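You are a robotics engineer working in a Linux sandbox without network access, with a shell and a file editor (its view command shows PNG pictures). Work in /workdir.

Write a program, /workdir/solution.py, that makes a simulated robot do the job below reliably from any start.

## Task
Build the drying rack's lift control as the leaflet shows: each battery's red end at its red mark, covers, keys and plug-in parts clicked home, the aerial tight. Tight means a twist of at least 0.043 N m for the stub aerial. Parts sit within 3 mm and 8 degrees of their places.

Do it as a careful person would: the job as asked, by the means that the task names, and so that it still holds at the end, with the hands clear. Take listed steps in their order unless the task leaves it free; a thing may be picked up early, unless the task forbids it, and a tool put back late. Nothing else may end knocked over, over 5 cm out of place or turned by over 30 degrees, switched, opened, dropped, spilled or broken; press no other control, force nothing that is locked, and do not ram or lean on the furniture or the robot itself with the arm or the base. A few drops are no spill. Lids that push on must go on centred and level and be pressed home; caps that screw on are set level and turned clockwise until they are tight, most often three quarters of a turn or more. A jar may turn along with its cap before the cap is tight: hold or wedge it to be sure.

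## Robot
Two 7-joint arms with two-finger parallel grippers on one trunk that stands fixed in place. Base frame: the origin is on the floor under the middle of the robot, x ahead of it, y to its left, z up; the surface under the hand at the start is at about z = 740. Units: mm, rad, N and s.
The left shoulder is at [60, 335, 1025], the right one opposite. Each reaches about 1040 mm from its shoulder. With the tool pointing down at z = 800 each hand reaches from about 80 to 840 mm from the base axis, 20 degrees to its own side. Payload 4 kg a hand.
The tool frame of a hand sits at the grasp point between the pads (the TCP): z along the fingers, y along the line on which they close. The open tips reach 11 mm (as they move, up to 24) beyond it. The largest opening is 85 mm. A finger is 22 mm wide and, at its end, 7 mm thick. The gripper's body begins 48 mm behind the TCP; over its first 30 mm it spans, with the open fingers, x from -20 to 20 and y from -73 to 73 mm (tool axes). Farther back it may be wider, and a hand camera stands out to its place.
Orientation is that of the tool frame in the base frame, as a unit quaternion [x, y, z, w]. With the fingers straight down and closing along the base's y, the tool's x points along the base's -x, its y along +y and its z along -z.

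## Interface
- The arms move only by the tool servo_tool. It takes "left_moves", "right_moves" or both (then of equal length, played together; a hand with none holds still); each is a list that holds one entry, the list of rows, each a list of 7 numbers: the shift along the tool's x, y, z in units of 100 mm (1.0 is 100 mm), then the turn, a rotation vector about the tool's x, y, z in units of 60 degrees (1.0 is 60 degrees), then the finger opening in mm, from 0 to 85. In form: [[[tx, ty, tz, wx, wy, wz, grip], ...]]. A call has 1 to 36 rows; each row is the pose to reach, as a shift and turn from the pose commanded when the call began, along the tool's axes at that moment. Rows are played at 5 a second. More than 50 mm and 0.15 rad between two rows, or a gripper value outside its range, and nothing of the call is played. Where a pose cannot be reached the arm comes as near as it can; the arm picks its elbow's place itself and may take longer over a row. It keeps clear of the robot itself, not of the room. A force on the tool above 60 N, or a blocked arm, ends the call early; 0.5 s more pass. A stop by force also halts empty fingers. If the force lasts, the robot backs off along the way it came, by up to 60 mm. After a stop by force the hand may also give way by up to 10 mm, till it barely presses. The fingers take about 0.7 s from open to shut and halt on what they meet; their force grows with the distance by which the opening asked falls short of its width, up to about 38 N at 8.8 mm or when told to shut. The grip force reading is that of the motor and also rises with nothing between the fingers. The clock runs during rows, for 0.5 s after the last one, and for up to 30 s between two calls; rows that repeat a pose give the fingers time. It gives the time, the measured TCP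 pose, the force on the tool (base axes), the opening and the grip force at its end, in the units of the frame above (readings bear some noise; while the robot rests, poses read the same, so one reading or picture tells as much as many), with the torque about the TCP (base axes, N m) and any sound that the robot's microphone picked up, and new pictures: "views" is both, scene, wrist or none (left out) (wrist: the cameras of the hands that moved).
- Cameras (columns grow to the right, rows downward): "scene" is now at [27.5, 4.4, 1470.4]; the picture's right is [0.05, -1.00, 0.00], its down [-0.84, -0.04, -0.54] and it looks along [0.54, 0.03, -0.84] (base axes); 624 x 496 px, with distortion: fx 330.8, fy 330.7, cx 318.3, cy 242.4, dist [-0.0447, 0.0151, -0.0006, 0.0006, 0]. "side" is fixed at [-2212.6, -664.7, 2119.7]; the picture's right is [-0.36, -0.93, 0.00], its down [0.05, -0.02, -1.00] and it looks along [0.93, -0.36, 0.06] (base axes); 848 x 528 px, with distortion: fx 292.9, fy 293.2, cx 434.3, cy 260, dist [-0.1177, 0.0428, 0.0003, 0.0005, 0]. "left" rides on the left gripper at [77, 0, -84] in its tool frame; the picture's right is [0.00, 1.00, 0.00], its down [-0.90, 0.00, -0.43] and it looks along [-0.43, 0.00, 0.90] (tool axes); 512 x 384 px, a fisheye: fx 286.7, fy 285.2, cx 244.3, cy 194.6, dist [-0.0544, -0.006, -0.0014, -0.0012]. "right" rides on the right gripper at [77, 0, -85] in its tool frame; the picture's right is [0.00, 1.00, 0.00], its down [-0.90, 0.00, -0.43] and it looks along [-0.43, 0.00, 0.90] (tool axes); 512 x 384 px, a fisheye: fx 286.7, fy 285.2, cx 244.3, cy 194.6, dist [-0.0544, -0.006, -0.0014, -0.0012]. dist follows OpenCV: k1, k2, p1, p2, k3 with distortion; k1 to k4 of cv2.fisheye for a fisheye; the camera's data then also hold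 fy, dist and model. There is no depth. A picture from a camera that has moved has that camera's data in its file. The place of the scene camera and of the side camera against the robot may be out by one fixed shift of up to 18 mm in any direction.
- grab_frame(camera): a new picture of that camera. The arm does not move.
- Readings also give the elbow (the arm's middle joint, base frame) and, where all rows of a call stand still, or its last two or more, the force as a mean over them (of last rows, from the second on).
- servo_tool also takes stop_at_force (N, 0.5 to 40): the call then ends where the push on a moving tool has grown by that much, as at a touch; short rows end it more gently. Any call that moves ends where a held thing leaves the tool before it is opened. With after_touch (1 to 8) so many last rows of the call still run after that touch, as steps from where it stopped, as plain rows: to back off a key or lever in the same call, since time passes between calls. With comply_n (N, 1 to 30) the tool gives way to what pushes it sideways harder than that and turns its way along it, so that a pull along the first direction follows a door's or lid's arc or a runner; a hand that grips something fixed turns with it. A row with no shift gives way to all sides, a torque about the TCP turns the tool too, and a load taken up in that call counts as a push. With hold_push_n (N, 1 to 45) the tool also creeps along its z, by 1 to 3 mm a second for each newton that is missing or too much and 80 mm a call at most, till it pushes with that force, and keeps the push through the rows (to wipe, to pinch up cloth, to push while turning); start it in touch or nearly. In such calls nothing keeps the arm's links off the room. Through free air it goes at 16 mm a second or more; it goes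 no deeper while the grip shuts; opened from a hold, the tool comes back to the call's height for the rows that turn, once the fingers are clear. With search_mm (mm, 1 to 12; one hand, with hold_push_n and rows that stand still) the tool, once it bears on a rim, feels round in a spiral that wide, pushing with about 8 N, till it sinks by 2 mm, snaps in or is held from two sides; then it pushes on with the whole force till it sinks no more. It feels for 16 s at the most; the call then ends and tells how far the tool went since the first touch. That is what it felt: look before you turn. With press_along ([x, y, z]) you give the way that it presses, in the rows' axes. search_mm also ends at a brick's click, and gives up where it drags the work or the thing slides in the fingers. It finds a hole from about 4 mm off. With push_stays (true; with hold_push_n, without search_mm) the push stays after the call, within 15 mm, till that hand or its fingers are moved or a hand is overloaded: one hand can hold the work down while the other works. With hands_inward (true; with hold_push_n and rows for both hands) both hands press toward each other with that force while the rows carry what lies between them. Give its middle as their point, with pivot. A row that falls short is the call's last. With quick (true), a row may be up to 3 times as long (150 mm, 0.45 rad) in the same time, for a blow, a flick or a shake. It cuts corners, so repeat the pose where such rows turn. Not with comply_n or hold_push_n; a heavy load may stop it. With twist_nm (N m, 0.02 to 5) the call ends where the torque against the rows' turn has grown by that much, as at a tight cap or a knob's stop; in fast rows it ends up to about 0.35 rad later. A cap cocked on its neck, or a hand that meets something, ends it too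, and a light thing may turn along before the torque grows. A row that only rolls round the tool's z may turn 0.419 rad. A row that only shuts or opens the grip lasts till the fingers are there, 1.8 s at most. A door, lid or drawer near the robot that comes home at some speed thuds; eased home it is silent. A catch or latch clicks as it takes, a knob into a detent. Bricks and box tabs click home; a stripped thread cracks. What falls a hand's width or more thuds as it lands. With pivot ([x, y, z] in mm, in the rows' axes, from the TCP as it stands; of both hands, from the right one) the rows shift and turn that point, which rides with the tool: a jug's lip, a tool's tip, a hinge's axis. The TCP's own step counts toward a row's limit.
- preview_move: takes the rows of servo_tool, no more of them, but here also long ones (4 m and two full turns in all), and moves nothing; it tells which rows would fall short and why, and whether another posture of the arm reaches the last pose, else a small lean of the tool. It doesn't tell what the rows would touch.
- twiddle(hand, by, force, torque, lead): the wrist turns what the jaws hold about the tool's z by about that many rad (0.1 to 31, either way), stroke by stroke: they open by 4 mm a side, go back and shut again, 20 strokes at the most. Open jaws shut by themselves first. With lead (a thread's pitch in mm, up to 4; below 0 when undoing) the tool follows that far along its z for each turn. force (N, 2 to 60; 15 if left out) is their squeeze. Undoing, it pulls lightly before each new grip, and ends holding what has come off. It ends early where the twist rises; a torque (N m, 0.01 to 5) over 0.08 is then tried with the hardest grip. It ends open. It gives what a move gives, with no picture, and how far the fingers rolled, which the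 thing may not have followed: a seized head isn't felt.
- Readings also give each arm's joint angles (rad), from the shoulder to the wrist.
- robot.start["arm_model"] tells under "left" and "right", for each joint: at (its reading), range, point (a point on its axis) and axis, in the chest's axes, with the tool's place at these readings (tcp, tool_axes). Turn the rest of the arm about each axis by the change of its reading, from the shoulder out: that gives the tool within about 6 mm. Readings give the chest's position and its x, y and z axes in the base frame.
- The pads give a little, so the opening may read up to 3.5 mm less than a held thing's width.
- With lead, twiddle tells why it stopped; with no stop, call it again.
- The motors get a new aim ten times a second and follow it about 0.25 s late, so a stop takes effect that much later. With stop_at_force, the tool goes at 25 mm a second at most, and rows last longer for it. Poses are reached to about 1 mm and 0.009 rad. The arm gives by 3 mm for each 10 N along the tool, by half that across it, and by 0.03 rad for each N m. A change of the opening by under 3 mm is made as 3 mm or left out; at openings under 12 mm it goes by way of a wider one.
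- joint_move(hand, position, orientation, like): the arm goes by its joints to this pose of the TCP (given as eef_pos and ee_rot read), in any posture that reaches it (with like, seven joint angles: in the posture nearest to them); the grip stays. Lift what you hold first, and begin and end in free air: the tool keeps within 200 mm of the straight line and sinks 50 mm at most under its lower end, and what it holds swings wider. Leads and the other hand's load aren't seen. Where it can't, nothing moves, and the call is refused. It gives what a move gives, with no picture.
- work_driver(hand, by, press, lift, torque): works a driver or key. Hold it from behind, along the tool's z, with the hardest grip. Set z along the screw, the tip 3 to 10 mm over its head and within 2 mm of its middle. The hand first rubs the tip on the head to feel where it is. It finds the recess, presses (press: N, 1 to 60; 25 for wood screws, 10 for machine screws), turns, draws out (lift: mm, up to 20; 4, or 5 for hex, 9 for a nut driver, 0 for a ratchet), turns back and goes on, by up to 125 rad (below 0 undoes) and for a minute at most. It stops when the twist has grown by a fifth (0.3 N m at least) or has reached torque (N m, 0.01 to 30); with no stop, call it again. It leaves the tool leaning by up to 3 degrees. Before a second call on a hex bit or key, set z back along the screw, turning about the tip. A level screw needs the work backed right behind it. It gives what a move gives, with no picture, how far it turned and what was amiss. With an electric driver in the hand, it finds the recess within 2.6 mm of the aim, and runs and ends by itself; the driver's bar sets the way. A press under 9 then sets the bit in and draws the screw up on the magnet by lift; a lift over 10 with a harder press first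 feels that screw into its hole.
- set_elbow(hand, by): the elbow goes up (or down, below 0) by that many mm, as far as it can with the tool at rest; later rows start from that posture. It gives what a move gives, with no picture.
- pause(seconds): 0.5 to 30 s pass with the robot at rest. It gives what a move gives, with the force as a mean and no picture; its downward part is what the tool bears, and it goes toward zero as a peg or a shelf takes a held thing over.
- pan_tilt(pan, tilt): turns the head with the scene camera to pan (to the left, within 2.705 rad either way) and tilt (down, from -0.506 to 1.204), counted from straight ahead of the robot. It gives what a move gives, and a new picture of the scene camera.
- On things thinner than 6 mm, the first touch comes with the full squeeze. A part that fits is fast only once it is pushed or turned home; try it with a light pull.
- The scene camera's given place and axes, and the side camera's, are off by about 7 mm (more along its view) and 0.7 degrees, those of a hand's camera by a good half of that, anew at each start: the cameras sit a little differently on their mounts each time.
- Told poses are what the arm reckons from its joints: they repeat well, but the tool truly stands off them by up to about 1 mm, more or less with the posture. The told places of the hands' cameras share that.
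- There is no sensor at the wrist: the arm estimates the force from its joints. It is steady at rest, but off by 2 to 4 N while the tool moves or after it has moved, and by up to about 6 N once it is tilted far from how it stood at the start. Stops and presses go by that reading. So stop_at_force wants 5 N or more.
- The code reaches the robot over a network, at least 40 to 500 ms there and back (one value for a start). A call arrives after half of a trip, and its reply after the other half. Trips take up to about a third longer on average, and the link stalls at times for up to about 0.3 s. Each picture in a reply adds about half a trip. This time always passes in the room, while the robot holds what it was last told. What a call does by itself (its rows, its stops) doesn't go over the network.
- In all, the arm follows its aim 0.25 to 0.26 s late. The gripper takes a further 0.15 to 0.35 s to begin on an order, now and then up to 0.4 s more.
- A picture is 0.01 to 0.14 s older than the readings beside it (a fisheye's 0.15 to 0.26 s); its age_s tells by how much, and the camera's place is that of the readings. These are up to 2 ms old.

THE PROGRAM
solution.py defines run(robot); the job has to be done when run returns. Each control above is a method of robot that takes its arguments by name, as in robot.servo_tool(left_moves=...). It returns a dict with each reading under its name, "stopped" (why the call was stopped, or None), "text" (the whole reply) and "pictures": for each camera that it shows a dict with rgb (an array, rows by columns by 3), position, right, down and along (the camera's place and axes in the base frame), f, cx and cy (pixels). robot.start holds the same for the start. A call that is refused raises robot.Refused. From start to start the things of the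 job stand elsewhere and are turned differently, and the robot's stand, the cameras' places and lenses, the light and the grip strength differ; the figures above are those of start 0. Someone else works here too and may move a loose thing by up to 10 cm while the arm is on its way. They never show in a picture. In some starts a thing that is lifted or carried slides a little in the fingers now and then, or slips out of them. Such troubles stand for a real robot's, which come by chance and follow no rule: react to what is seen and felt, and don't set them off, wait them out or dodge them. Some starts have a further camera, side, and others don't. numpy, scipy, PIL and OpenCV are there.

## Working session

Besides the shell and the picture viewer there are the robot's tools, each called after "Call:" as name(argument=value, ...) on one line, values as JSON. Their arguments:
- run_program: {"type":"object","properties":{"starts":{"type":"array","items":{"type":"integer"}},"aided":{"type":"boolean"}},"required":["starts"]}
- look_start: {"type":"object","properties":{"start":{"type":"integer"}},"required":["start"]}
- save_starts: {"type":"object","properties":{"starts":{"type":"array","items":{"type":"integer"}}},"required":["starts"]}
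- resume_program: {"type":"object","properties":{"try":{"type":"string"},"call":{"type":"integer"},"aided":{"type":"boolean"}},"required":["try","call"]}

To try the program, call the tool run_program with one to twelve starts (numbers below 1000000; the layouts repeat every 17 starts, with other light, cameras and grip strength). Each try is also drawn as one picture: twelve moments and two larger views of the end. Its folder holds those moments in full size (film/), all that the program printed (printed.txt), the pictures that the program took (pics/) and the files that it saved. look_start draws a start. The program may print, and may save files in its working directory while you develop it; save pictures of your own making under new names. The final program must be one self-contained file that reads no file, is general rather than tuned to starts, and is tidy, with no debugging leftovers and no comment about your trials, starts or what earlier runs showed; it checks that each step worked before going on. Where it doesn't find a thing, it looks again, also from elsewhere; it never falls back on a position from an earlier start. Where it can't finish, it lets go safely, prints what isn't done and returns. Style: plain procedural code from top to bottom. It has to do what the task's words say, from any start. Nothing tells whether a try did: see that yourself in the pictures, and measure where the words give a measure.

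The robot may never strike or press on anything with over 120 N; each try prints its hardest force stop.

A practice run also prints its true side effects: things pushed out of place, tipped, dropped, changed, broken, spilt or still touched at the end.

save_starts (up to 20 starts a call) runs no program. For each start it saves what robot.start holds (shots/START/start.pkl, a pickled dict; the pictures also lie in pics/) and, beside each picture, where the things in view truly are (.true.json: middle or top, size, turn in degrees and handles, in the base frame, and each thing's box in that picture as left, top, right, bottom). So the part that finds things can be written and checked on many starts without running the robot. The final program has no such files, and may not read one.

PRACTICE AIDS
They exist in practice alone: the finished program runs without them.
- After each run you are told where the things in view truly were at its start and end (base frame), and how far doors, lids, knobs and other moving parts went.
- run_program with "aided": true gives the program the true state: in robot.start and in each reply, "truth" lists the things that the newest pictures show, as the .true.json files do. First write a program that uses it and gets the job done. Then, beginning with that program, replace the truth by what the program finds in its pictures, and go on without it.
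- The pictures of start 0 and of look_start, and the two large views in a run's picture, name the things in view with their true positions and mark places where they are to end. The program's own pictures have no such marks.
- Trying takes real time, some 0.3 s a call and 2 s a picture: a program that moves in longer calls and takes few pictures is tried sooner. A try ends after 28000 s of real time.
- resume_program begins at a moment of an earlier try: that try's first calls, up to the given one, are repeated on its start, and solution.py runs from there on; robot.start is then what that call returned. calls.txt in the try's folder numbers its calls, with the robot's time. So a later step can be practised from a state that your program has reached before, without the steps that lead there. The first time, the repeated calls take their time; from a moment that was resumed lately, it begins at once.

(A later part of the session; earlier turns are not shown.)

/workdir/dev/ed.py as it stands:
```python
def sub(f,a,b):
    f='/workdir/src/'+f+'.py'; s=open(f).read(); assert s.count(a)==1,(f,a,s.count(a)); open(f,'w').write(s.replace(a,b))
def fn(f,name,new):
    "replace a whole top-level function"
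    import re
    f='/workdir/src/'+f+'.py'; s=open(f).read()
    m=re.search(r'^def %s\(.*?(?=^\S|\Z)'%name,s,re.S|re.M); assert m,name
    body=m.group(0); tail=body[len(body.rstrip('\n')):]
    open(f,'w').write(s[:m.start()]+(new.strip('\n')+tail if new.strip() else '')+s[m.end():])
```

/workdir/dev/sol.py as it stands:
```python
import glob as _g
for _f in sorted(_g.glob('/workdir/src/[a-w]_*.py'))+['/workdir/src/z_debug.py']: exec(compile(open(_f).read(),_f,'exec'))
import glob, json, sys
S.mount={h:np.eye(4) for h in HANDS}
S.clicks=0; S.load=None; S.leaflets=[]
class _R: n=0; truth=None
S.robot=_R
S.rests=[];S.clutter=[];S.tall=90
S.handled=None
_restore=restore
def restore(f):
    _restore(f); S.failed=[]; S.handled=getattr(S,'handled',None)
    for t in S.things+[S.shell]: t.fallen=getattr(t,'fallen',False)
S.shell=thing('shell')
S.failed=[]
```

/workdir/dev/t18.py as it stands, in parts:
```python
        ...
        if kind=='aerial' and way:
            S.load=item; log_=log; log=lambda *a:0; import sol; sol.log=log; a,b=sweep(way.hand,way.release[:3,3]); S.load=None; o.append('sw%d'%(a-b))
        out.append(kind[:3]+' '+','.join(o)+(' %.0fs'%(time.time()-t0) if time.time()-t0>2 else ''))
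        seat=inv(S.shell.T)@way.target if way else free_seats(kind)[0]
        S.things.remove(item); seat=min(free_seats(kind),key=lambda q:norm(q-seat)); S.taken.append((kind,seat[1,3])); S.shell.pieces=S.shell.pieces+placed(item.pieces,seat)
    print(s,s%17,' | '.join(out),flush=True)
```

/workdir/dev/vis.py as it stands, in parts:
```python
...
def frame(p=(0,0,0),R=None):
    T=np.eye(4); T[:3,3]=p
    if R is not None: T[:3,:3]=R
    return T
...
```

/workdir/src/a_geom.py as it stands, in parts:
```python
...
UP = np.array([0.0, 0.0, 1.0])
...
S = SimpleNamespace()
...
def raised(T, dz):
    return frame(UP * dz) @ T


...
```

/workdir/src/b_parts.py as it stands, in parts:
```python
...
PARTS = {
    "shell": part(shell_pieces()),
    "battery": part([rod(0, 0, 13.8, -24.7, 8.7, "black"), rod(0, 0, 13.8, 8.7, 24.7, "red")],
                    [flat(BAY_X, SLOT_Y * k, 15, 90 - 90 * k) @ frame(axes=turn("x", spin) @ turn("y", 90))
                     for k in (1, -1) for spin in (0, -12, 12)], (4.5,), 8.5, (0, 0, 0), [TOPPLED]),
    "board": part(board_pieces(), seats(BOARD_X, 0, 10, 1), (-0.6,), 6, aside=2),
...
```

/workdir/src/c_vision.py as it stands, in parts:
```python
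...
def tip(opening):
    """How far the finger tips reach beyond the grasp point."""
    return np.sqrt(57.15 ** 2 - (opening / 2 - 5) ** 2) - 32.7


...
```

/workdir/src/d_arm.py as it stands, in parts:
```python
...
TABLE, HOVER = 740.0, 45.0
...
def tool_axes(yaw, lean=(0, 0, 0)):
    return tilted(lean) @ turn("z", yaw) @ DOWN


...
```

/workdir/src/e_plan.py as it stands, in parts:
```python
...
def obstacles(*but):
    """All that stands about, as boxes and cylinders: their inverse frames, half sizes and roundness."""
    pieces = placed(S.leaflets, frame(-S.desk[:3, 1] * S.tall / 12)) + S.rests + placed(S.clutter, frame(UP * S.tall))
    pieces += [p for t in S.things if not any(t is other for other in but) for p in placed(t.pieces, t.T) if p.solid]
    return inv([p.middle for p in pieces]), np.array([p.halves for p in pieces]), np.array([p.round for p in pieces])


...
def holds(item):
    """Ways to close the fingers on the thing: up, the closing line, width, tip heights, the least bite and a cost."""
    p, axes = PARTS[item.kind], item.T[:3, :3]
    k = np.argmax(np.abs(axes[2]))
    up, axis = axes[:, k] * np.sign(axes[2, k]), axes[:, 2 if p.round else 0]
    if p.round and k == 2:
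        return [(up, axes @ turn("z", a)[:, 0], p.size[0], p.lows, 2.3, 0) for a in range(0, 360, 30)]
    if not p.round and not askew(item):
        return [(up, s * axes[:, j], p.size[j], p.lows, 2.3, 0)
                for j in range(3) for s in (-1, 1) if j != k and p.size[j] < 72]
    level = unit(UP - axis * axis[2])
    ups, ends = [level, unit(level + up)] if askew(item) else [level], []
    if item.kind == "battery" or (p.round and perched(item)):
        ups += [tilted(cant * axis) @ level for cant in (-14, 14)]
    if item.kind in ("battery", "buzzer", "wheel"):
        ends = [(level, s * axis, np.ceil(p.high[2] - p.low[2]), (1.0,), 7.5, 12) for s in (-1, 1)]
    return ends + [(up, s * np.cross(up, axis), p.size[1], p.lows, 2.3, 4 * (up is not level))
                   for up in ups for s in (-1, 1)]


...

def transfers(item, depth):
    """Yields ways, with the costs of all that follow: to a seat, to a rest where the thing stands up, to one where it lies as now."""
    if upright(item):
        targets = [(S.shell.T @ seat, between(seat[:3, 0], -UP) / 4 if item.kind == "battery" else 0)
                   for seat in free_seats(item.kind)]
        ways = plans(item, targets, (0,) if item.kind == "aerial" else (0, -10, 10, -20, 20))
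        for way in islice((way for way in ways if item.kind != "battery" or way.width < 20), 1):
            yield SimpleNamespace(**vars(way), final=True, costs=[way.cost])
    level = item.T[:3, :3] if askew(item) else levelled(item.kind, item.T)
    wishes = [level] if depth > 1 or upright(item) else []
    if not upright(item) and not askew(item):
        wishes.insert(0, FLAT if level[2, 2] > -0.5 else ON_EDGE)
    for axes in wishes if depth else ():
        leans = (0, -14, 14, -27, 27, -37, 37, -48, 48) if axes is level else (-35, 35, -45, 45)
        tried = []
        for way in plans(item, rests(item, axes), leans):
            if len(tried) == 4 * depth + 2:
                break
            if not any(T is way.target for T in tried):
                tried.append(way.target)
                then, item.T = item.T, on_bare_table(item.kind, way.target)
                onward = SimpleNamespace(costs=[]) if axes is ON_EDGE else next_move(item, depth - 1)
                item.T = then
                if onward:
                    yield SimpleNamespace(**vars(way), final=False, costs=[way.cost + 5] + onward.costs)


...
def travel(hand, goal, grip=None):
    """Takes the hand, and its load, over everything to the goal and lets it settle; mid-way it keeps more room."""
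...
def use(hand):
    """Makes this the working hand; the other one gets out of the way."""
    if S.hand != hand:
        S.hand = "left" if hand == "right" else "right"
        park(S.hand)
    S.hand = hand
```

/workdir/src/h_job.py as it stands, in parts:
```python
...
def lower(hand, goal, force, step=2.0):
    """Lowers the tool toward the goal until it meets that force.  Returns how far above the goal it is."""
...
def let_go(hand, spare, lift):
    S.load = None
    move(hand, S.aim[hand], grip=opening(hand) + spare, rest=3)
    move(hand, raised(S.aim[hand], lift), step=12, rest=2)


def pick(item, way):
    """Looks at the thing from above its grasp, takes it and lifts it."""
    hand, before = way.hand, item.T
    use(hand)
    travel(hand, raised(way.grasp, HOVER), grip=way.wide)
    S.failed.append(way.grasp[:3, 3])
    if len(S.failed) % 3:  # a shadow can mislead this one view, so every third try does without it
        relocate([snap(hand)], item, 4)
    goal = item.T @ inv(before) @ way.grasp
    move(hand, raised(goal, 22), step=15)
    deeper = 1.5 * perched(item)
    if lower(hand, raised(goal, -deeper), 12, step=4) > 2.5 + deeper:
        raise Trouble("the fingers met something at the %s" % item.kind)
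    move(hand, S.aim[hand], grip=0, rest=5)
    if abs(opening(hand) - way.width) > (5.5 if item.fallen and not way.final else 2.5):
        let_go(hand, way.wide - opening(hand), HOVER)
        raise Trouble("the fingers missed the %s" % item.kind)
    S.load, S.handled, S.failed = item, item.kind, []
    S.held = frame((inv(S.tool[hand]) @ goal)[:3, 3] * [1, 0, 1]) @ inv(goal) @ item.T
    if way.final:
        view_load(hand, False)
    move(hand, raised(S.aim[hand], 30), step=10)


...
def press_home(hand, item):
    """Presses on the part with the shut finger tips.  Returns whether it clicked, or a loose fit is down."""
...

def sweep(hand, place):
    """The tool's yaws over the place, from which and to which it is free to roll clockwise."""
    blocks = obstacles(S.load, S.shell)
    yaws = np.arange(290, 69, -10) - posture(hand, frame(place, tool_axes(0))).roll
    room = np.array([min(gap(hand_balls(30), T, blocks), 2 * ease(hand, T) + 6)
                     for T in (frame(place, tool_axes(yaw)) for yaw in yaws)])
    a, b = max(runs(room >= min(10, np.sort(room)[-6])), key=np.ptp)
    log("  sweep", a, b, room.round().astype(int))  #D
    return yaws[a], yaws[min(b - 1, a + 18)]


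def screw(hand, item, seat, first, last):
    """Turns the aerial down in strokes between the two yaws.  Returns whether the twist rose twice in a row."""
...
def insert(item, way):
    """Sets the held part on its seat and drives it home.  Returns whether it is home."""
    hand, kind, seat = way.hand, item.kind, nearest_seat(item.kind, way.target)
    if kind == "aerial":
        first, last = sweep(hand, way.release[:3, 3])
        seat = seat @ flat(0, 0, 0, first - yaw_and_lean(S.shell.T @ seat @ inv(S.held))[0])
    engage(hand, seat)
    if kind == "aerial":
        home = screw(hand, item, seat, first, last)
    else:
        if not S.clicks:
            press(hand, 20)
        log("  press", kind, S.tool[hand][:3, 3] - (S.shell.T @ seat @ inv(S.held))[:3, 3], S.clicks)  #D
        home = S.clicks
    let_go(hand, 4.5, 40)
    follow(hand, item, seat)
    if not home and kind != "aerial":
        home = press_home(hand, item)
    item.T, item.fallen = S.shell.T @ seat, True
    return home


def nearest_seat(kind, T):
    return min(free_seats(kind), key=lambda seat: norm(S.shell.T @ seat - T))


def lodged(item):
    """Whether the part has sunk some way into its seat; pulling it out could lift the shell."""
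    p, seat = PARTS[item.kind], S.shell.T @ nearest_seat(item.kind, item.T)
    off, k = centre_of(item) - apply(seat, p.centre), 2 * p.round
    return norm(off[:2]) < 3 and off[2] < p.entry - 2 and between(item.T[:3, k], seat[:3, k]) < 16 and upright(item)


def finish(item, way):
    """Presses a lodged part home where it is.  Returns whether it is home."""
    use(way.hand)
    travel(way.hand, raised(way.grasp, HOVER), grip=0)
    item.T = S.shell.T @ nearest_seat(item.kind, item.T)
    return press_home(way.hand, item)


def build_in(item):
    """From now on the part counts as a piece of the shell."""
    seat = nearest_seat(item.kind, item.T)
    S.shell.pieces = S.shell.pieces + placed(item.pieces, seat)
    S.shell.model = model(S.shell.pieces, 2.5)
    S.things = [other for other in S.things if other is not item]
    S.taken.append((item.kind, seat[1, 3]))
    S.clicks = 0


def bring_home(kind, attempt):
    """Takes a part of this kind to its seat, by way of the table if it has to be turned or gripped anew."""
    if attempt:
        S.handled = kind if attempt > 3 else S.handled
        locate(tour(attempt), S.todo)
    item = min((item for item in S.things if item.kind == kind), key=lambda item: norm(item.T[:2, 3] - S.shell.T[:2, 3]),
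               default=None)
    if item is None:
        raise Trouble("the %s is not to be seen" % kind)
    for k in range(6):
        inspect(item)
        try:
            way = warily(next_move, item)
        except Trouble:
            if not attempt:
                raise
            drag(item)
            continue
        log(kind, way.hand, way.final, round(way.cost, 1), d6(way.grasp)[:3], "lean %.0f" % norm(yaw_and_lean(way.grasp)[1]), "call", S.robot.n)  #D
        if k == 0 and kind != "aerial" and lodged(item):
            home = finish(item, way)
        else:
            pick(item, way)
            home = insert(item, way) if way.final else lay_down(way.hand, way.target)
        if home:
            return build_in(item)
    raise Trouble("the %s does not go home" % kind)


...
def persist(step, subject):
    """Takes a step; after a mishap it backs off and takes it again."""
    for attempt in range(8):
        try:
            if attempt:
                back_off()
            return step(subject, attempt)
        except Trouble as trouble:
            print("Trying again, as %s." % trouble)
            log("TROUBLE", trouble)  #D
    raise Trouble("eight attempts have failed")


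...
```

Call:
run_program(starts=[68,73,84,89,85,88,92,94], aided=true)

```text
start 68: the program ran to its end; ended at 3298 s after 1263 calls; force stops 0; side effects: ct face is still touched; ct aerial is still touched; picture: runs/047_start68/film.png
truly, at the start (base frame, mm): control back shell middle [583.0, 55.0, 748.0], turned -52.0 degrees; battery middle [371.0, 180.0, 747.0], turned 112.0 degrees; battery middle [501.0, 151.0, 747.0], turned 48.0 degrees; circuit board middle [327.0, 49.0, 753.0], turned -59.0 degrees; radio module middle [442.0, -130.0, 745.0], turned -6.0 degrees; buzzer middle [385.0, -53.0, 745.0], turned 7.0 degrees; control face plate middle [486.0, -63.0, 749.0], turned -39.0 degrees; battery cover middle [743.0, -134.0, 749.0], turned 75.0 degrees; dimmer wheel middle [598.0, -154.0, 747.0], turned 104.0 degrees; stub aerial middle [642.0, -104.0, 748.0], turned 97.0 degrees; green key cap middle [455.0, 63.0, 748.0], turned 70.0 degrees; red key cap middle [715.0, -35.0, 748.0], turned 31.0 degrees; blue key cap middle [541.0, -172.0, 748.0], turned -97.0 degrees; yellow key cap middle [564.0, -251.0, 748.0], turned -38.0 degrees; control leaflet middle [678.0, 140.0, 887.0], turned -45.0 degrees; battery rest middle [444.0, 189.0, 743.0], turned -45.0 degrees
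truly, at the end (base frame, mm): control back shell middle [470.0, -29.0, 759.0], turned 59.0 degrees; circuit board middle [488.0, 0.0, 777.0], turned 59.0 degrees; control face plate middle [487.0, 0.0, 773.0], turned 61.0 degrees; battery cover middle [436.0, -85.0, 763.0], turned -118.0 degrees; dimmer wheel middle [598.0, -154.0, 747.0], turned 104.0 degrees; stub aerial middle [456.0, -31.0, 805.0], turned 72.0 degrees; green key cap middle [501.0, 29.0, 748.0], turned -117.0 degrees; red key cap middle [715.0, -35.0, 748.0], turned 31.0 degrees; blue key cap middle [541.0, -172.0, 748.0], turned -97.0 degrees; yellow key cap middle [564.0, -251.0, 748.0], turned -38.0 degrees; board rest middle [377.0, 108.0, 744.0], turned -41.0 degrees; battery rest middle [444.0, 189.0, 743.0], turned -45.0 degrees; control leaflet middle [682.0, 148.0, 887.0], turned -45.0 degrees; large gear middle [732.0, -265.0, 744.0], turned -45.0 degrees; cable drum middle [806.0, -191.0, 757.0], turned -45.0 degrees
Trying again, as DROP battery.
Trying again, as DROP buzzer.
Trying again, as the buzzer slipped out.
Trying again, as the buzzer slipped out.
Trying again, as the fingers met something at the buzzer.
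Trying again, as the fingers missed the buzzer.
Trying again, as DROP cover.
Trying again, as DROP aerial.
Trying again, as the shell is not where it was.
Trying again, as the shell is not where it was.
Trying again, as the shell is not where it was.
Trying again, as the right hand did not get there.
Trying again, as the right hand did not get there.
Trying again, as the right hand did not get there.
Trying again, as the right hand did not get there.
Stopped, as eight attempts have failed.  Not built in: aerial, wheel, green, yellow, red, blue.
The hands are not clear, as the right hand did not get there.
calls 1263 clock 3298.1 cpu 433

start 73: the program ran to its end; ended at 3103 s after 1291 calls; force stops 0; side effects: none; picture: runs/047_start73/film.png
truly, at the start (base frame, mm): control back shell middle [552.0, -4.0, 748.0], turned -31.0 degrees; battery middle [378.0, 130.0, 751.0], turned -41.0 degrees; battery middle [469.0, 122.0, 747.0], turned 118.0 degrees; circuit board middle [272.0, 48.0, 758.0], turned 46.0 degrees; radio module middle [385.0, 225.0, 745.0], turned -140.0 degrees; buzzer middle [423.0, -42.0, 745.0], turned -94.0 degrees; control face plate middle [451.0, -112.0, 749.0], turned -129.0 degrees; battery cover middle [681.0, -147.0, 749.0], turned 86.0 degrees; dimmer wheel middle [549.0, -115.0, 747.0], turned 45.0 degrees; stub aerial middle [561.0, -188.0, 748.0], turned -142.0 degrees; green key cap middle [533.0, -264.0, 748.0], turned 75.0 degrees; red key cap middle [382.0, -63.0, 748.0], turned -39.0 degrees; blue key cap middle [649.0, -229.0, 748.0], turned 147.0 degrees; yellow key cap middle [423.0, 16.0, 748.0], turned -30.0 degrees; control leaflet middle [636.0, 120.0, 887.0], turned -45.0 degrees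; battery rest middle [393.0, 147.0, 743.0], turned -41.0 degrees
truly, at the end (base frame, mm): control back shell middle [554.0, -4.0, 748.0], turned -33.0 degrees; circuit board middle [584.0, -23.0, 763.0], turned -33.0 degrees; control face plate middle [584.0, -22.0, 759.0], turned -33.0 degrees; battery cover middle [499.0, 32.0, 759.0], turned 148.0 degrees; dimmer wheel middle [630.0, -38.0, 776.0], turned 122.0 degrees; stub aerial middle [557.0, 9.0, 792.0], turned -171.0 degrees; green key cap middle [548.0, -13.0, 769.0], turned 57.0 degrees; red key cap middle [568.0, -26.0, 769.0], turned 146.0 degrees; blue key cap middle [588.0, -39.0, 769.0], turned -123.0 degrees; yellow key cap middle [608.0, -52.0, 769.0], turned 147.0 degrees; battery rest middle [394.0, 147.0, 743.0], turned -41.0 degrees; board rest middle [343.0, 74.0, 744.0], turned -45.0 degrees; large gear middle [696.0, -301.0, 744.0], turned -45.0 degrees; control leaflet middle [636.0, 120.0, 887.0], turned -45.0 degrees; guide roller middle [721.0, -403.0, 753.0], turned -45.0 degrees; thrust bush middle [771.0, -346.0, 744.0], turned -45.0 degrees
Trying again, as DROP battery.
Trying again, as the board slipped out.
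Trying again, as the board slipped out.
Trying again, as DROP radio.
Trying again, as the plate slipped out.
Trying again, as the wheel is not to be seen.
Trying again, as DROP wheel.
Trying again, as DROP yellow.
Trying again, as DROP blue.
Trying again, as the blue slipped out.
The lift control is built.
calls 1291 clock 3103.1 cpu 396

start 84: the program ran to its end; ended at 3561 s after 1518 calls; force stops 0; side effects: none; picture: runs/047_start84/film.png
truly, at the start (base frame, mm): control back shell middle [584.0, 54.0, 748.0], turned -47.0 degrees; battery middle [504.0, 172.0, 747.0], turned 41.0 degrees; battery middle [479.0, 258.0, 751.0], turned -50.0 degrees; circuit board middle [379.0, 74.0, 753.0], turned 76.0 degrees; radio module middle [546.0, 208.0, 745.0], turned -63.0 degrees; buzzer middle [315.0, 146.0, 745.0], turned 10.0 degrees; control face plate middle [516.0, -59.0, 749.0], turned -42.0 degrees; battery cover middle [763.0, -70.0, 749.0], turned -34.0 degrees; dimmer wheel middle [733.0, -323.0, 747.0], turned -8.0 degrees; stub aerial middle [681.0, -37.0, 748.0], turned -173.0 degrees; green key cap middle [633.0, -165.0, 748.0], turned 130.0 degrees; red key cap middle [611.0, 119.0, 748.0], turned -139.0 degrees; blue key cap middle [575.0, -34.0, 748.0], turned 127.0 degrees; yellow key cap middle [575.0, -145.0, 748.0], turned -95.0 degrees; board rest middle [414.0, 145.0, 744.0], turned -45.0 degrees; battery rest middle [462.0, 243.0, 743.0], turned -50.0 degrees
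truly, at the end (base frame, mm): control back shell middle [591.0, 59.0, 748.0], turned -49.0 degrees; circuit board middle [614.0, 32.0, 763.0], turned -49.0 degrees; control face plate middle [614.0, 33.0, 759.0], turned -50.0 degrees; battery cover middle [549.0, 108.0, 759.0], turned -49.0 degrees; dimmer wheel middle [654.0, 5.0, 776.0], turned -3.0 degrees; stub aerial middle [598.0, 71.0, 792.0], turned -16.0 degrees; green key cap middle [582.0, 52.0, 769.0], turned -50.0 degrees; red key cap middle [598.0, 34.0, 769.0], turned -50.0 degrees; blue key cap middle [613.0, 16.0, 769.0], turned 41.0 degrees; yellow key cap middle [629.0, -2.0, 769.0], turned -50.0 degrees; battery rest middle [462.0, 244.0, 743.0], turned -50.0 degrees; board rest middle [414.0, 145.0, 744.0], turned -45.0 degrees; control leaflet middle [717.0, 171.0, 887.0], turned -46.0 degrees
Trying again, as DROP battery.
Trying again, as the board slipped out.
Trying again, as DROP radio.
Trying again, as DROP plate.
Trying again, as DROP wheel.
Trying again, as the wheel slipped out.
Trying again, as DROP yellow.
Trying again, as DROP blue.
The lift control is built.
calls 1518 clock 3561.2 cpu 408

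start 89: the program ran to its end; ended at 1954 s after 860 calls; force stops 0; side effects: none; picture: runs/047_start89/film.png
truly, at the start (base frame, mm): control back shell middle [616.0, 8.0, 748.0], turned -46.0 degrees; battery middle [523.0, 158.0, 751.0], turned -37.0 degrees; battery middle [550.0, 193.0, 751.0], turned -37.0 degrees; circuit board middle [418.0, 55.0, 760.0], turned -115.0 degrees; radio module middle [344.0, 109.0, 745.0], turned 22.0 degrees; buzzer middle [470.0, 198.0, 745.0], turned 57.0 degrees; control face plate middle [555.0, -97.0, 749.0], turned 119.0 degrees; battery cover middle [795.0, -163.0, 749.0], turned -156.0 degrees; dimmer wheel middle [694.0, -109.0, 747.0], turned -55.0 degrees; stub aerial middle [667.0, -180.0, 748.0], turned -80.0 degrees; green key cap middle [720.0, -218.0, 748.0], turned -113.0 degrees; red key cap middle [464.0, -22.0, 748.0], turned -122.0 degrees; blue key cap middle [503.0, -161.0, 748.0], turned 4.0 degrees; yellow key cap middle [667.0, -322.0, 748.0], turned 60.0 degrees; battery rest middle [537.0, 175.0, 743.0], turned -37.0 degrees; board rest middle [414.0, 74.0, 744.0], turned -45.0 degrees
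truly, at the end (base frame, mm): control back shell middle [616.0, 8.0, 748.0], turned -46.0 degrees; circuit board middle [640.0, -17.0, 763.0], turned -45.0 degrees; radio module middle [344.0, 109.0, 745.0], turned 22.0 degrees; buzzer middle [314.0, 21.0, 745.0], turned 52.0 degrees; control face plate middle [555.0, -97.0, 749.0], turned 119.0 degrees; battery cover middle [795.0, -163.0, 749.0], turned -156.0 degrees; stub aerial middle [667.0, -180.0, 748.0], turned -80.0 degrees; red key cap middle [464.0, -22.0, 748.0], turned -122.0 degrees; blue key cap middle [503.0, -161.0, 748.0], turned 4.0 degrees; yellow key cap middle [667.0, -322.0, 748.0], turned 60.0 degrees; battery rest middle [536.0, 175.0, 743.0], turned -37.0 degrees; board rest middle [413.0, 74.0, 744.0], turned -45.0 degrees; large gear middle [767.0, -301.0, 744.0], turned -45.0 degrees
Trying again, as the battery slipped out.
Trying again, as DROP battery.
Trying again, as DROP buzzer.
Trying again, as the buzzer is not where it was.
Trying again, as there is no room for the hands.
Trying again, as the fingers missed the buzzer.
Trying again, as the fingers missed the buzzer.
Trying again, as the fingers missed the buzzer.
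Trying again, as there is no room for the hands.
Trying again, as the fingers missed the buzzer.
Stopped, as eight attempts have failed.  Not built in: buzzer, radio, cover, plate, aerial, wheel, green, yellow, red, blue.
calls 860 clock 1954.2 cpu 313

start 85: the program ran to its end; ended at 3038 s after 1287 calls; force stops 0; side effects: none; picture: runs/047_start85/film.png
truly, at the start (base frame, mm): control back shell middle [583.0, 55.0, 748.0], turned -52.0 degrees; battery middle [371.0, 180.0, 747.0], turned 112.0 degrees; battery middle [501.0, 151.0, 747.0], turned 48.0 degrees; circuit board middle [327.0, 49.0, 753.0], turned -59.0 degrees; radio module middle [442.0, -130.0, 745.0], turned -6.0 degrees; buzzer middle [385.0, -53.0, 745.0], turned 7.0 degrees; control face plate middle [486.0, -63.0, 749.0], turned -39.0 degrees; battery cover middle [743.0, -134.0, 749.0], turned 75.0 degrees; dimmer wheel middle [598.0, -154.0, 747.0], turned 104.0 degrees; stub aerial middle [642.0, -104.0, 748.0], turned 97.0 degrees; green key cap middle [455.0, 63.0, 748.0], turned 70.0 degrees; red key cap middle [715.0, -35.0, 748.0], turned 31.0 degrees; blue key cap middle [541.0, -172.0, 748.0], turned -97.0 degrees; yellow key cap middle [564.0, -251.0, 748.0], turned -38.0 degrees; control leaflet middle [678.0, 140.0, 887.0], turned -45.0 degrees; battery rest middle [444.0, 189.0, 743.0], turned -45.0 degrees
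truly, at the end (base frame, mm): control back shell middle [594.0, 64.0, 748.0], turned -52.0 degrees; circuit board middle [615.0, 36.0, 763.0], turned -52.0 degrees; control face plate middle [616.0, 37.0, 759.0], turned -53.0 degrees; battery cover middle [554.0, 116.0, 759.0], turned 126.0 degrees; dimmer wheel middle [654.0, 7.0, 776.0], turned -41.0 degrees; stub aerial middle [601.0, 76.0, 792.0], turned -135.0 degrees; green key cap middle [584.0, 58.0, 769.0], turned 38.0 degrees; red key cap middle [599.0, 39.0, 769.0], turned 37.0 degrees; blue key cap middle [614.0, 20.0, 769.0], turned -143.0 degrees; yellow key cap middle [628.0, 1.0, 769.0], turned 38.0 degrees; battery rest middle [444.0, 189.0, 743.0], turned -45.0 degrees; board rest middle [378.0, 109.0, 744.0], turned -44.0 degrees; control leaflet middle [678.0, 140.0, 887.0], turned -45.0 degrees; large gear middle [732.0, -265.0, 744.0], turned -45.0 degrees; guide roller middle [757.0, -368.0, 753.0], turned -45.0 degrees
Trying again, as DROP battery.
Trying again, as DROP buzzer.
Trying again, as DROP cover.
Trying again, as DROP aerial.
Trying again, as DROP green.
Trying again, as the green slipped out.
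Trying again, as DROP red.
The lift control is built.
calls 1287 clock 3038.2 cpu 323

start 88: the program ran to its end; ended at 2853 s after 967 calls; force stops 0; side effects: none; picture: runs/047_start88/film.png
truly, at the start (base frame, mm): control back shell middle [515.0, 20.0, 748.0], turned -90.0 degrees; battery middle [513.0, 227.0, 751.0], turned -101.0 degrees; battery middle [570.0, 246.0, 751.0], turned -143.0 degrees; circuit board middle [377.0, 228.0, 758.0], turned 52.0 degrees; radio module middle [439.0, 86.0, 745.0], turned -160.0 degrees; buzzer middle [364.0, 173.0, 745.0], turned 93.0 degrees; control face plate middle [376.0, -86.0, 749.0], turned -67.0 degrees; battery cover middle [548.0, -156.0, 749.0], turned 95.0 degrees; dimmer wheel middle [445.0, 135.0, 747.0], turned -156.0 degrees; stub aerial middle [499.0, -234.0, 748.0], turned -27.0 degrees; green key cap middle [573.0, -84.0, 748.0], turned 169.0 degrees; red key cap middle [456.0, -107.0, 748.0], turned -64.0 degrees; blue key cap middle [584.0, 165.0, 748.0], turned -105.0 degrees; yellow key cap middle [353.0, -216.0, 748.0], turned -63.0 degrees; battery rest middle [535.0, 223.0, 743.0], turned -101.0 degrees; board rest middle [445.0, 210.0, 744.0], turned -90.0 degrees
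truly, at the end (base frame, mm): control back shell middle [515.0, 18.0, 748.0], turned -92.0 degrees; battery middle [531.0, 83.0, 756.0], turned -92.0 degrees; battery middle [506.0, 85.0, 755.0], turned 88.0 degrees; circuit board middle [514.0, -17.0, 763.0], turned -92.0 degrees; control face plate middle [514.0, -16.0, 759.0], turned -93.0 degrees; battery cover middle [518.0, 84.0, 759.0], turned 88.0 degrees; dimmer wheel middle [525.0, -64.0, 776.0], turned 100.0 degrees; stub aerial middle [528.0, 22.0, 792.0], turned -127.0 degrees; green key cap middle [504.0, 19.0, 769.0], turned -93.0 degrees; red key cap middle [503.0, -5.0, 769.0], turned -2.0 degrees; blue key cap middle [502.0, -29.0, 769.0], turned -92.0 degrees; yellow key cap middle [501.0, -53.0, 769.0], turned 88.0 degrees; guide roller middle [375.0, -395.0, 753.0], turned -90.0 degrees; large gear middle [430.0, -305.0, 744.0], turned -90.0 degrees; thrust bush middle [450.0, -390.0, 744.0], turned -90.0 degrees; board rest middle [445.0, 210.0, 744.0], turned -90.0 degrees
Trying again, as DROP battery.
Trying again, as DROP board.
Trying again, as DROP radio.
Trying again, as DROP plate.
Trying again, as DROP wheel.
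Trying again, as DROP yellow.
Trying again, as DROP blue.
The lift control is built.
calls 967 clock 2853.0 cpu 372

start 92: the program ran to its end; ended at 4060 s after 1706 calls; force stops 0; side effects: none; picture: runs/047_start92/film.png
truly, at the start (base frame, mm): control back shell middle [584.0, 133.0, 748.0], turned 136.0 degrees; battery middle [412.0, 246.0, 747.0], turned -117.0 degrees; battery middle [490.0, 248.0, 751.0], turned -42.0 degrees; circuit board middle [388.0, 116.0, 759.0], turned 133.0 degrees; radio module middle [344.0, 47.0, 745.0], turned -111.0 degrees; buzzer middle [497.0, 36.0, 745.0], turned -63.0 degrees; control face plate middle [560.0, -37.0, 749.0], turned -57.0 degrees; battery cover middle [715.0, -45.0, 749.0], turned -142.0 degrees; dimmer wheel middle [420.0, 6.0, 747.0], turned -140.0 degrees; stub aerial middle [654.0, -177.0, 748.0], turned -110.0 degrees; green key cap middle [677.0, 10.0, 748.0], turned 168.0 degrees; red key cap middle [434.0, -45.0, 748.0], turned -73.0 degrees; blue key cap middle [620.0, -114.0, 748.0], turned -46.0 degrees; yellow key cap middle [695.0, -145.0, 748.0], turned -81.0 degrees; large gear middle [767.0, -230.0, 744.0], turned -45.0 degrees; control leaflet middle [710.0, 169.0, 887.0], turned -44.0 degrees
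truly, at the end (base frame, mm): control back shell middle [587.0, 134.0, 748.0], turned 129.0 degrees; circuit board middle [565.0, 161.0, 763.0], turned 129.0 degrees; control face plate middle [565.0, 161.0, 759.0], turned 129.0 degrees; battery cover middle [629.0, 84.0, 759.0], turned -51.0 degrees; dimmer wheel middle [526.0, 190.0, 776.0], turned -100.0 degrees; stub aerial middle [581.0, 122.0, 792.0], turned 74.0 degrees; green key cap middle [618.0, 162.0, 750.0], turned 132.0 degrees; red key cap middle [434.0, -45.0, 748.0], turned -73.0 degrees; blue key cap middle [620.0, -114.0, 748.0], turned -46.0 degrees; yellow key cap middle [695.0, -145.0, 748.0], turned -81.0 degrees; battery rest middle [475.0, 231.0, 743.0], turned -42.0 degrees; board rest middle [414.0, 146.0, 744.0], turned -45.0 degrees; control leaflet middle [715.0, 175.0, 887.0], turned -46.0 degrees
Trying again, as DROP battery.
Trying again, as DROP buzzer.
Trying again, as the buzzer slipped out.
Trying again, as the fingers missed the buzzer.
Trying again, as the fingers missed the buzzer.
Trying again, as the buzzer slipped out.
Trying again, as DROP cover.
Trying again, as DROP aerial.
Trying again, as DROP green.
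Trying again, as no free way for the left hand.
Trying again, as no free way for the left hand.
Trying again, as no free way for the left hand.
Trying again, as no free way for the left hand.
Trying again, as no free way for the left hand.
Trying again, as no free way for the left hand.
Trying again, as no free way for the left hand.
Stopped, as eight attempts have failed.  Not built in: green, yellow, red, blue.
calls 1706 clock 4059.9 cpu 597

start 94: the program ran to its end; ended at 2840 s after 887 calls; force stops 0; side effects: none; picture: runs/047_start94/film.png
truly, at the start (base frame, mm): control back shell middle [633.0, 166.0, 748.0], turned -45.0 degrees; battery middle [496.0, 306.0, 751.0], turned -27.0 degrees; battery middle [516.0, 346.0, 751.0], turned -27.0 degrees; circuit board middle [385.0, 233.0, 759.0], turned -115.0 degrees; radio module middle [608.0, 282.0, 745.0], turned -33.0 degrees; buzzer middle [722.0, 185.0, 745.0], turned -68.0 degrees; control face plate middle [518.0, 102.0, 749.0], turned 119.0 degrees; battery cover middle [795.0, 67.0, 749.0], turned -136.0 degrees; dimmer wheel middle [734.0, -61.0, 747.0], turned 112.0 degrees; stub aerial middle [635.0, -18.0, 748.0], turned 110.0 degrees; green key cap middle [665.0, -105.0, 748.0], turned -65.0 degrees; red key cap middle [660.0, 234.0, 748.0], turned -44.0 degrees; blue key cap middle [747.0, -191.0, 748.0], turned 143.0 degrees; yellow key cap middle [721.0, 54.0, 748.0], turned -131.0 degrees; board rest middle [442.0, 240.0, 744.0], turned -45.0 degrees; battery rest middle [506.0, 326.0, 743.0], turned -27.0 degrees
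truly, at the end (base frame, mm): control back shell middle [636.0, 167.0, 748.0], turned -47.0 degrees; circuit board middle [660.0, 142.0, 763.0], turned -47.0 degrees; control face plate middle [660.0, 142.0, 759.0], turned -46.0 degrees; battery cover middle [591.0, 215.0, 759.0], turned 133.0 degrees; dimmer wheel middle [702.0, 116.0, 776.0], turned -136.0 degrees; green key cap middle [627.0, 160.0, 769.0], turned -47.0 degrees; red key cap middle [644.0, 142.0, 769.0], turned -47.0 degrees; blue key cap middle [660.0, 125.0, 769.0], turned -47.0 degrees; yellow key cap middle [677.0, 107.0, 769.0], turned 134.0 degrees; battery rest middle [506.0, 326.0, 743.0], turned -27.0 degrees; control leaflet middle [749.0, 282.0, 887.0], turned -45.0 degrees
Trying again, as DROP battery.
Trying again, as DROP board.
Trying again, as DROP radio.
Trying again, as DROP plate.
Trying again, as DROP wheel.
Trying again, as DROP yellow.
Trying again, as DROP blue.
The lift control is built.
calls 887 clock 2839.4 cpu 336
```

```bash
cd /workdir/dev; F='s/el \[.*\] q \[[^]]*\]//'
echo == 68; awk '/DROP aerial/{f=1} f' ../runs/047_start68/log.txt | grep -E "^drag|inspect|^aerial|TROUBLE|on shell" | cut -c1-150 | head -6
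echo == 89;  awk '/DROP buzzer/{f=1} f' ../runs/047_start89/log.txt | grep -E "^drag|inspect|^buzzer|TROUBLE" | cut -c1-130 | head -30;  grep -B5 "TROUBLE the fingers missed" ../runs/047_start89/log.txt | sed "$F" | grep -E "servo . [67] " | cut -c1-120
echo == 92;  awk '/DROP green/{f=1} f' ../runs/047_start92/log.txt | grep -B5 "TROUBLE no free" | sed "$F" | cut -c1-150 | head -14
```

```text
== 68
TROUBLE DROP aerial
  on shell aerial 0.31 [595.28  73.47 770.16   0.17  -0.08 -48.53] ERR [ 0.2  0.4 -0.5] tilt 0
  inspect aerial 0.36 shift [ 0.03 -0.39  1.06] turn [ 0.16  0.14 10.57] z 31.2 ERR [ 0.3 -0.   0.5] tilt 0
aerial left True 4.5 [595.3   72.97 798.52] lean 0 call 1089
TROUBLE the shell is not where it was
  on shell aerial 0.40 [427.14  -2.06 769.1   -0.06  -0.24 161.89] ERR [ 0.1 -0.1 -1.6] tilt 0
== 89
TROUBLE DROP buzzer
  inspect buzzer 0.39 shift [-1.06 -0.11 -0.11] turn [-122.93  131.48   -0.  ] z 9.9 ERR [ 34.   38.9 -41.1] tilt 1
buzzer right False 22.4 [686.04   2.78 766.07] lean 27 call 408
TROUBLE the buzzer is not where it was
  inspect buzzer 0.35 shift [12.39 10.13  0.25] turn [  1.98 -12.32  71.14] z 6.2 ERR [ 47.   49.  -38.8] tilt 1
TROUBLE there is no room for the hands
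  inspect buzzer 0.17 shift [-1.46  0.63 -0.01] turn [-0.    0.    1.02] z -0.0 ERR [ 33.5  39.6 -41.1] tilt 1
buzzer right False 21.3 [686.37   2.5  766.07] lean 27 call 519
TROUBLE the fingers missed the buzzer
  inspect buzzer 0.35 shift [ 0.56 -1.31 -0.76] turn [ 112.28 -113.72  -18.56] z 10.8 ERR [ 0.3 -1.4 -1.1] tilt 141
buzzer left False 25.5 [693.21   1.27 765.02] lean 45 call 578
TROUBLE the fingers missed the buzzer
  inspect buzzer 0.18 shift [-1.78 -0.23  2.34] turn [77.71 10.92 41.46] z 13.0 ERR [ -12.2 -122.8    8.7] tilt 141
buzzer right False 14.1 [ 690.03 -103.84  781.33] lean 11 call 633
TROUBLE the fingers missed the buzzer
  inspect buzzer 0.29 shift [-0.43  0.67 -1.31] turn [ 124.64 -110.13   13.77] z 9.9 ERR [-4.   7.1 -2. ] tilt 141
TROUBLE there is no room for the hands
  inspect buzzer 0.27 shift [-0.07  0.45 -1.24] turn [ 109.09 -123.9     6.69] z 9.9 ERR [-3.9  7.  -2. ] tilt 141
buzzer right False 26.6 [686.98  12.05 766.08] lean 27 call 750
  inspect buzzer 0.49 shift [ 0.19 -1.05  0.01] turn [ 0.    0.   -2.34] z 9.9 ERR [-0.9  0.2 -0. ] tilt 180
buzzer right False 13.8 [ 460.36 -110.86  764.14] lean 45 call 779
  inspect buzzer 0.32 shift [ 0.49 -1.72  0.01] turn [ 47.25 -76.61   2.61] z 7.0 ERR [-1.6 -0.1  0. ] tilt 87
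buzzer left False 4.8 [487.37 102.97 764.93] lean 0 call 803
  inspect buzzer 0.39 shift [-1.19 -1.54  0.02] turn [-0.   0.  -1.1] z 7.0 ERR [-0.9 -0.4  0. ] tilt 87
buzzer left False 18.0 [352.15  33.93 764.15] lean 45 call 838
TROUBLE the fingers missed the buzzer
  #523 servo r 7 {'stop_at_force': 12} [687.8, 2.2, 765.6] F [-1.5, -1.0, 1.2] g 26.4 
  #524 servo r 6  [688.1, 3.5, 771.3] F [-3.7, -1.0, 7.2] g 0.0 
  #526 servo r 6  [687.8, 2.4, 811.1] F [-2.9, -1.5, 0.6] g 26.1 
  #582 servo l 7 {'stop_at_force': 12} [693.4, 1.3, 766.3] F [-0.8, -0.8, 3.8] g 26.4 
  #583 servo l 6  [692.5, -1.2, 768.3] F [-0.1, -1.1, 4.6] g 0.0 
  #585 servo l 6  [693.0, 1.5, 810.1] F [0.8, -2.1, -0.8] g 26.1 
  #638 servo r 7 {'stop_at_force': 12} [688.3, -102.8, 779.9] F [-1.7, -0.6, 2.8] g 26.1 
  #639 servo r 6  [688.4, -102.9, 780.1] F [-1.9, -0.7, 2.8] g 0.0 
  #641 servo r 6  [688.4, -103.4, 824.7] F [-2.1, -2.1, 1.2] g 26.1 
  #852 servo l 7 {'stop_at_force': 12} [352.4, 34.4, 764.9] F [-1.3, 0.9, 4.2] g 26.1 
  #853 servo l 6  [353.5, 35.4, 764.6] F [-2.7, -2.8, 0.8] g 0.0  stopped in row 2 (left hand): the held thing left the 
  #855 servo l 6  [353.6, 35.5, 809.6] F [-2.3, -0.9, -1.1] g 26.1 
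== 92
  inspect green 0.37 shift [-3.66 -1.18  0.6 ] turn [ 103.68 -107.76   16.13] z 24.8 ERR [-0.6  0.2  0.7] tilt 166
  dimple green 1.40 0.12
drag green left [ 620.52  159.7   792.85 -140.36   81.04   14.29] [ 4.5  -7.79  0.  ]
  travel 0 0 0.0
  #1361 servo r 29  [340.2, -319.7, 870.5] F [0.1, 1.5, 0.9] g 85.3 
TROUBLE no free way for the left hand
--
  inspect green 0.42 shift [-2.47 -3.8   0.3 ] turn [-29.7   20.62  -0.56] z 4.8 ERR [-0.6  0.3  0.8] tilt 166
  dimple green 0.12 1.36
drag green left [ 620.55  159.72  793.01 -140.36   81.04   14.29] [ 4.5  -7.79  0.  ]
  travel 0 0 0.0
  #1409 servo r 29  [339.4, -319.9, 869.5] F [0.3, 1.4, 0.7] g 85.3 
TROUBLE no free way for the left hand
--
```

```bash
cd /workdir/dev; python3 - <<'EOF'
from ed import *
fn('h_job','finish','''
def finish(item, way):
    """Drives a lodged part home where it is.  Returns whether it is home."""
    hand, seat = way.hand, nearest_seat(item.kind, item.T)
    use(hand)
    if item.kind != "aerial":
        travel(hand, raised(way.grasp, HOVER), grip=0)
        item.T = S.shell.T @ seat
        return press_home(hand, item)
    place = item.T[:3, 3] + UP * (PARTS[item.kind].lows[0] + tip(way.width))
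    first, last = sweep(hand, item, place)
    travel(hand, frame(place + UP * HOVER, tool_axes(first)), grip=way.wide)
    lower(hand, frame(place, tool_axes(first)), 12, step=4)
    home = screw(hand, item, seat, first, last)
    let_go(hand, 4.5, 40)
    return home
''')
sub('h_job','def sweep(hand, place):','def sweep(hand, item, place):')
sub('h_job','obstacles(S.load, S.shell)','obstacles(item, S.shell)')
sub('h_job','sweep(hand, way.release[:3, 3])','sweep(hand, item, way.release[:3, 3])')
sub('h_job','''if k == 0 and kind != "aerial" and lodged(item):''','''if lodged(item) and (k == 0 or kind == "aerial"):''')
sub('h_job','for attempt in range(8):','for attempt in range(12):')
sub('h_job','eight attempts','twelve attempts')
sub('e_plan','''        for way in islice((way for way in ways if item.kind != "battery" or way.width < 20), 1):''','''        for way in islice((way for way in ways if suits_seat(item, way)), 1):''')
sub('e_plan','''def transfers(''','''def suits_seat(item, way):
    """A battery can't go in when held by its ends, nor the aerial when held off its axis."""
    if item.kind == "aerial":
        return norm((inv(item.T) @ way.grasp)[:2, 3]) < 1
    return item.kind != "battery" or way.width < 20


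def transfers(''')
sub('e_plan','''    return ends + [(up, s * np.cross(up, axis), p.size[1], p.lows, 2.3, 4 * (up is not level))
''','''    return ends + [(up, s * np.cross(up, axis), p.size[1], p.lows, p.size[1] / 2 - 0.6, 4 * (up is not level))
''')
sub('h_job','''    travel(hand, raised(way.grasp, HOVER), grip=way.wide)
    S.failed.append(way.grasp[:3, 3])
''','''    S.failed.append(way.grasp[:3, 3])
    travel(hand, raised(way.grasp, HOVER), grip=way.wide)
''')
EOF
sed -i 's/sweep(way.hand,way.release/sweep(way.hand,item,way.release/; s/S.things.remove(item)/S.things=[t for t in S.things if t is not item]/' t18.py
export OMP_NUM_THREADS=1 OPENBLAS_NUM_THREADS=1; (python3 t18.py 0 18 19 3 21 5 23 24 25 > o1.txt & python3 t18.py 26 27 28 12 30 31 32 33 > o2.txt; wait); cat o1.txt o2.txt | grep -c -E "NONE"; cat o1.txt o2.txt | cut -c1-330 | sed 's/ | / /g' | head -4
cd ..; ls runs/047_start68/*_state.pkl | tr '\n' ' '
```

```text
0
0 0 bat l3/0 bat l15/10 boa l12/0 buz l3/0 rad r9/10 cov r11/10 pla r7/0 aer r3/9,l22/44,l3/0,sw140 whe r3/0 gre l4/0,r12/35,l5/0 yel r12/35,r4/0 red r6/14,r14/35,r6/0 blu r11/35,r5/0
18 1 bat l5/0 bat l11/10 boa l12/0 buz l2/0 rad l7/10 cov r9/0 pla r7/0 aer r6/5,r12/44,r3/0,sw180 whe l5/0 gre r20/35,r5/0 yel r3/0,r12/35,r4/0 red r3/0,r12/35,r6/0 3s blu r12/14,r11/35,r5/0 3s
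19 2 bat l3/0 bat l11/10 boa r13/0 buz l5/0 rad l8/10 cov r9/0 pla r7/0 aer r4/9,r17/44,r2/0,sw180 2s whe r2/0 gre r5/14,r15/45,r4/0 yel r3/0,r15/45,r4/0 red r27/37,r15/45,r6/0 6s blu r4/0,r15/45,r4/0
3 3 bat l8/1 bat l7/0 boa l7/0,l12/0 buzzer MISSING rad l8/10 cov r9/0 pla r7/0 aer r4/9,r16/44,l3/0,sw179 3s whe l4/0 gre r6/0,r21/35,l5/0 yel r4/0,r16/45,r4/0 red r17/35,r6/0 blu l7/14,r15/45,l6/0 4s
runs/047_start68/1066_state.pkl runs/047_start68/1156_state.pkl runs/047_start68/1217_state.pkl runs/047_start68/202_state.pkl runs/047_start68/331_state.pkl runs/047_start68/416_state.pkl runs/047_start68/517_state.pkl runs/047_start68/565_state.pkl runs/047_start68/714_state.pkl runs/047_start68/863_state.pkl 
```

```bash
cd /workdir; cat build.sh; wc -l src/*.py; ls runs | tail -12
```

```text
#!/bin/bash
# usage: build.sh file...   (concatenates src files into solution.py)
cd /workdir; cat $(for f in "$@"; do ls src/$f*.py; done) > solution.py; python3 -c "import ast;ast.parse(open('solution.py').read())"
   161 src/a_geom.py
    99 src/b_parts.py
   159 src/c_vision.py
   133 src/d_arm.py
   347 src/e_plan.py
    96 src/f_room.py
   380 src/g_find.py
   316 src/h_job.py
    95 src/x0_common.py
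     8 src/x1_exp.py
    23 src/x2_exp.py
    13 src/x3_exp.py
     7 src/x4_exp.py
    23 src/x5_exp.py
    14 src/x6_exp.py
    14 src/x7_exp.py
    15 src/x8_exp.py
   110 src/z_debug.py
  2013 total
043_start68
044_start89
045_start89
046_start89
047_start68
047_start73
047_start84
047_start85
047_start88
047_start89
047_start92
047_start94
```

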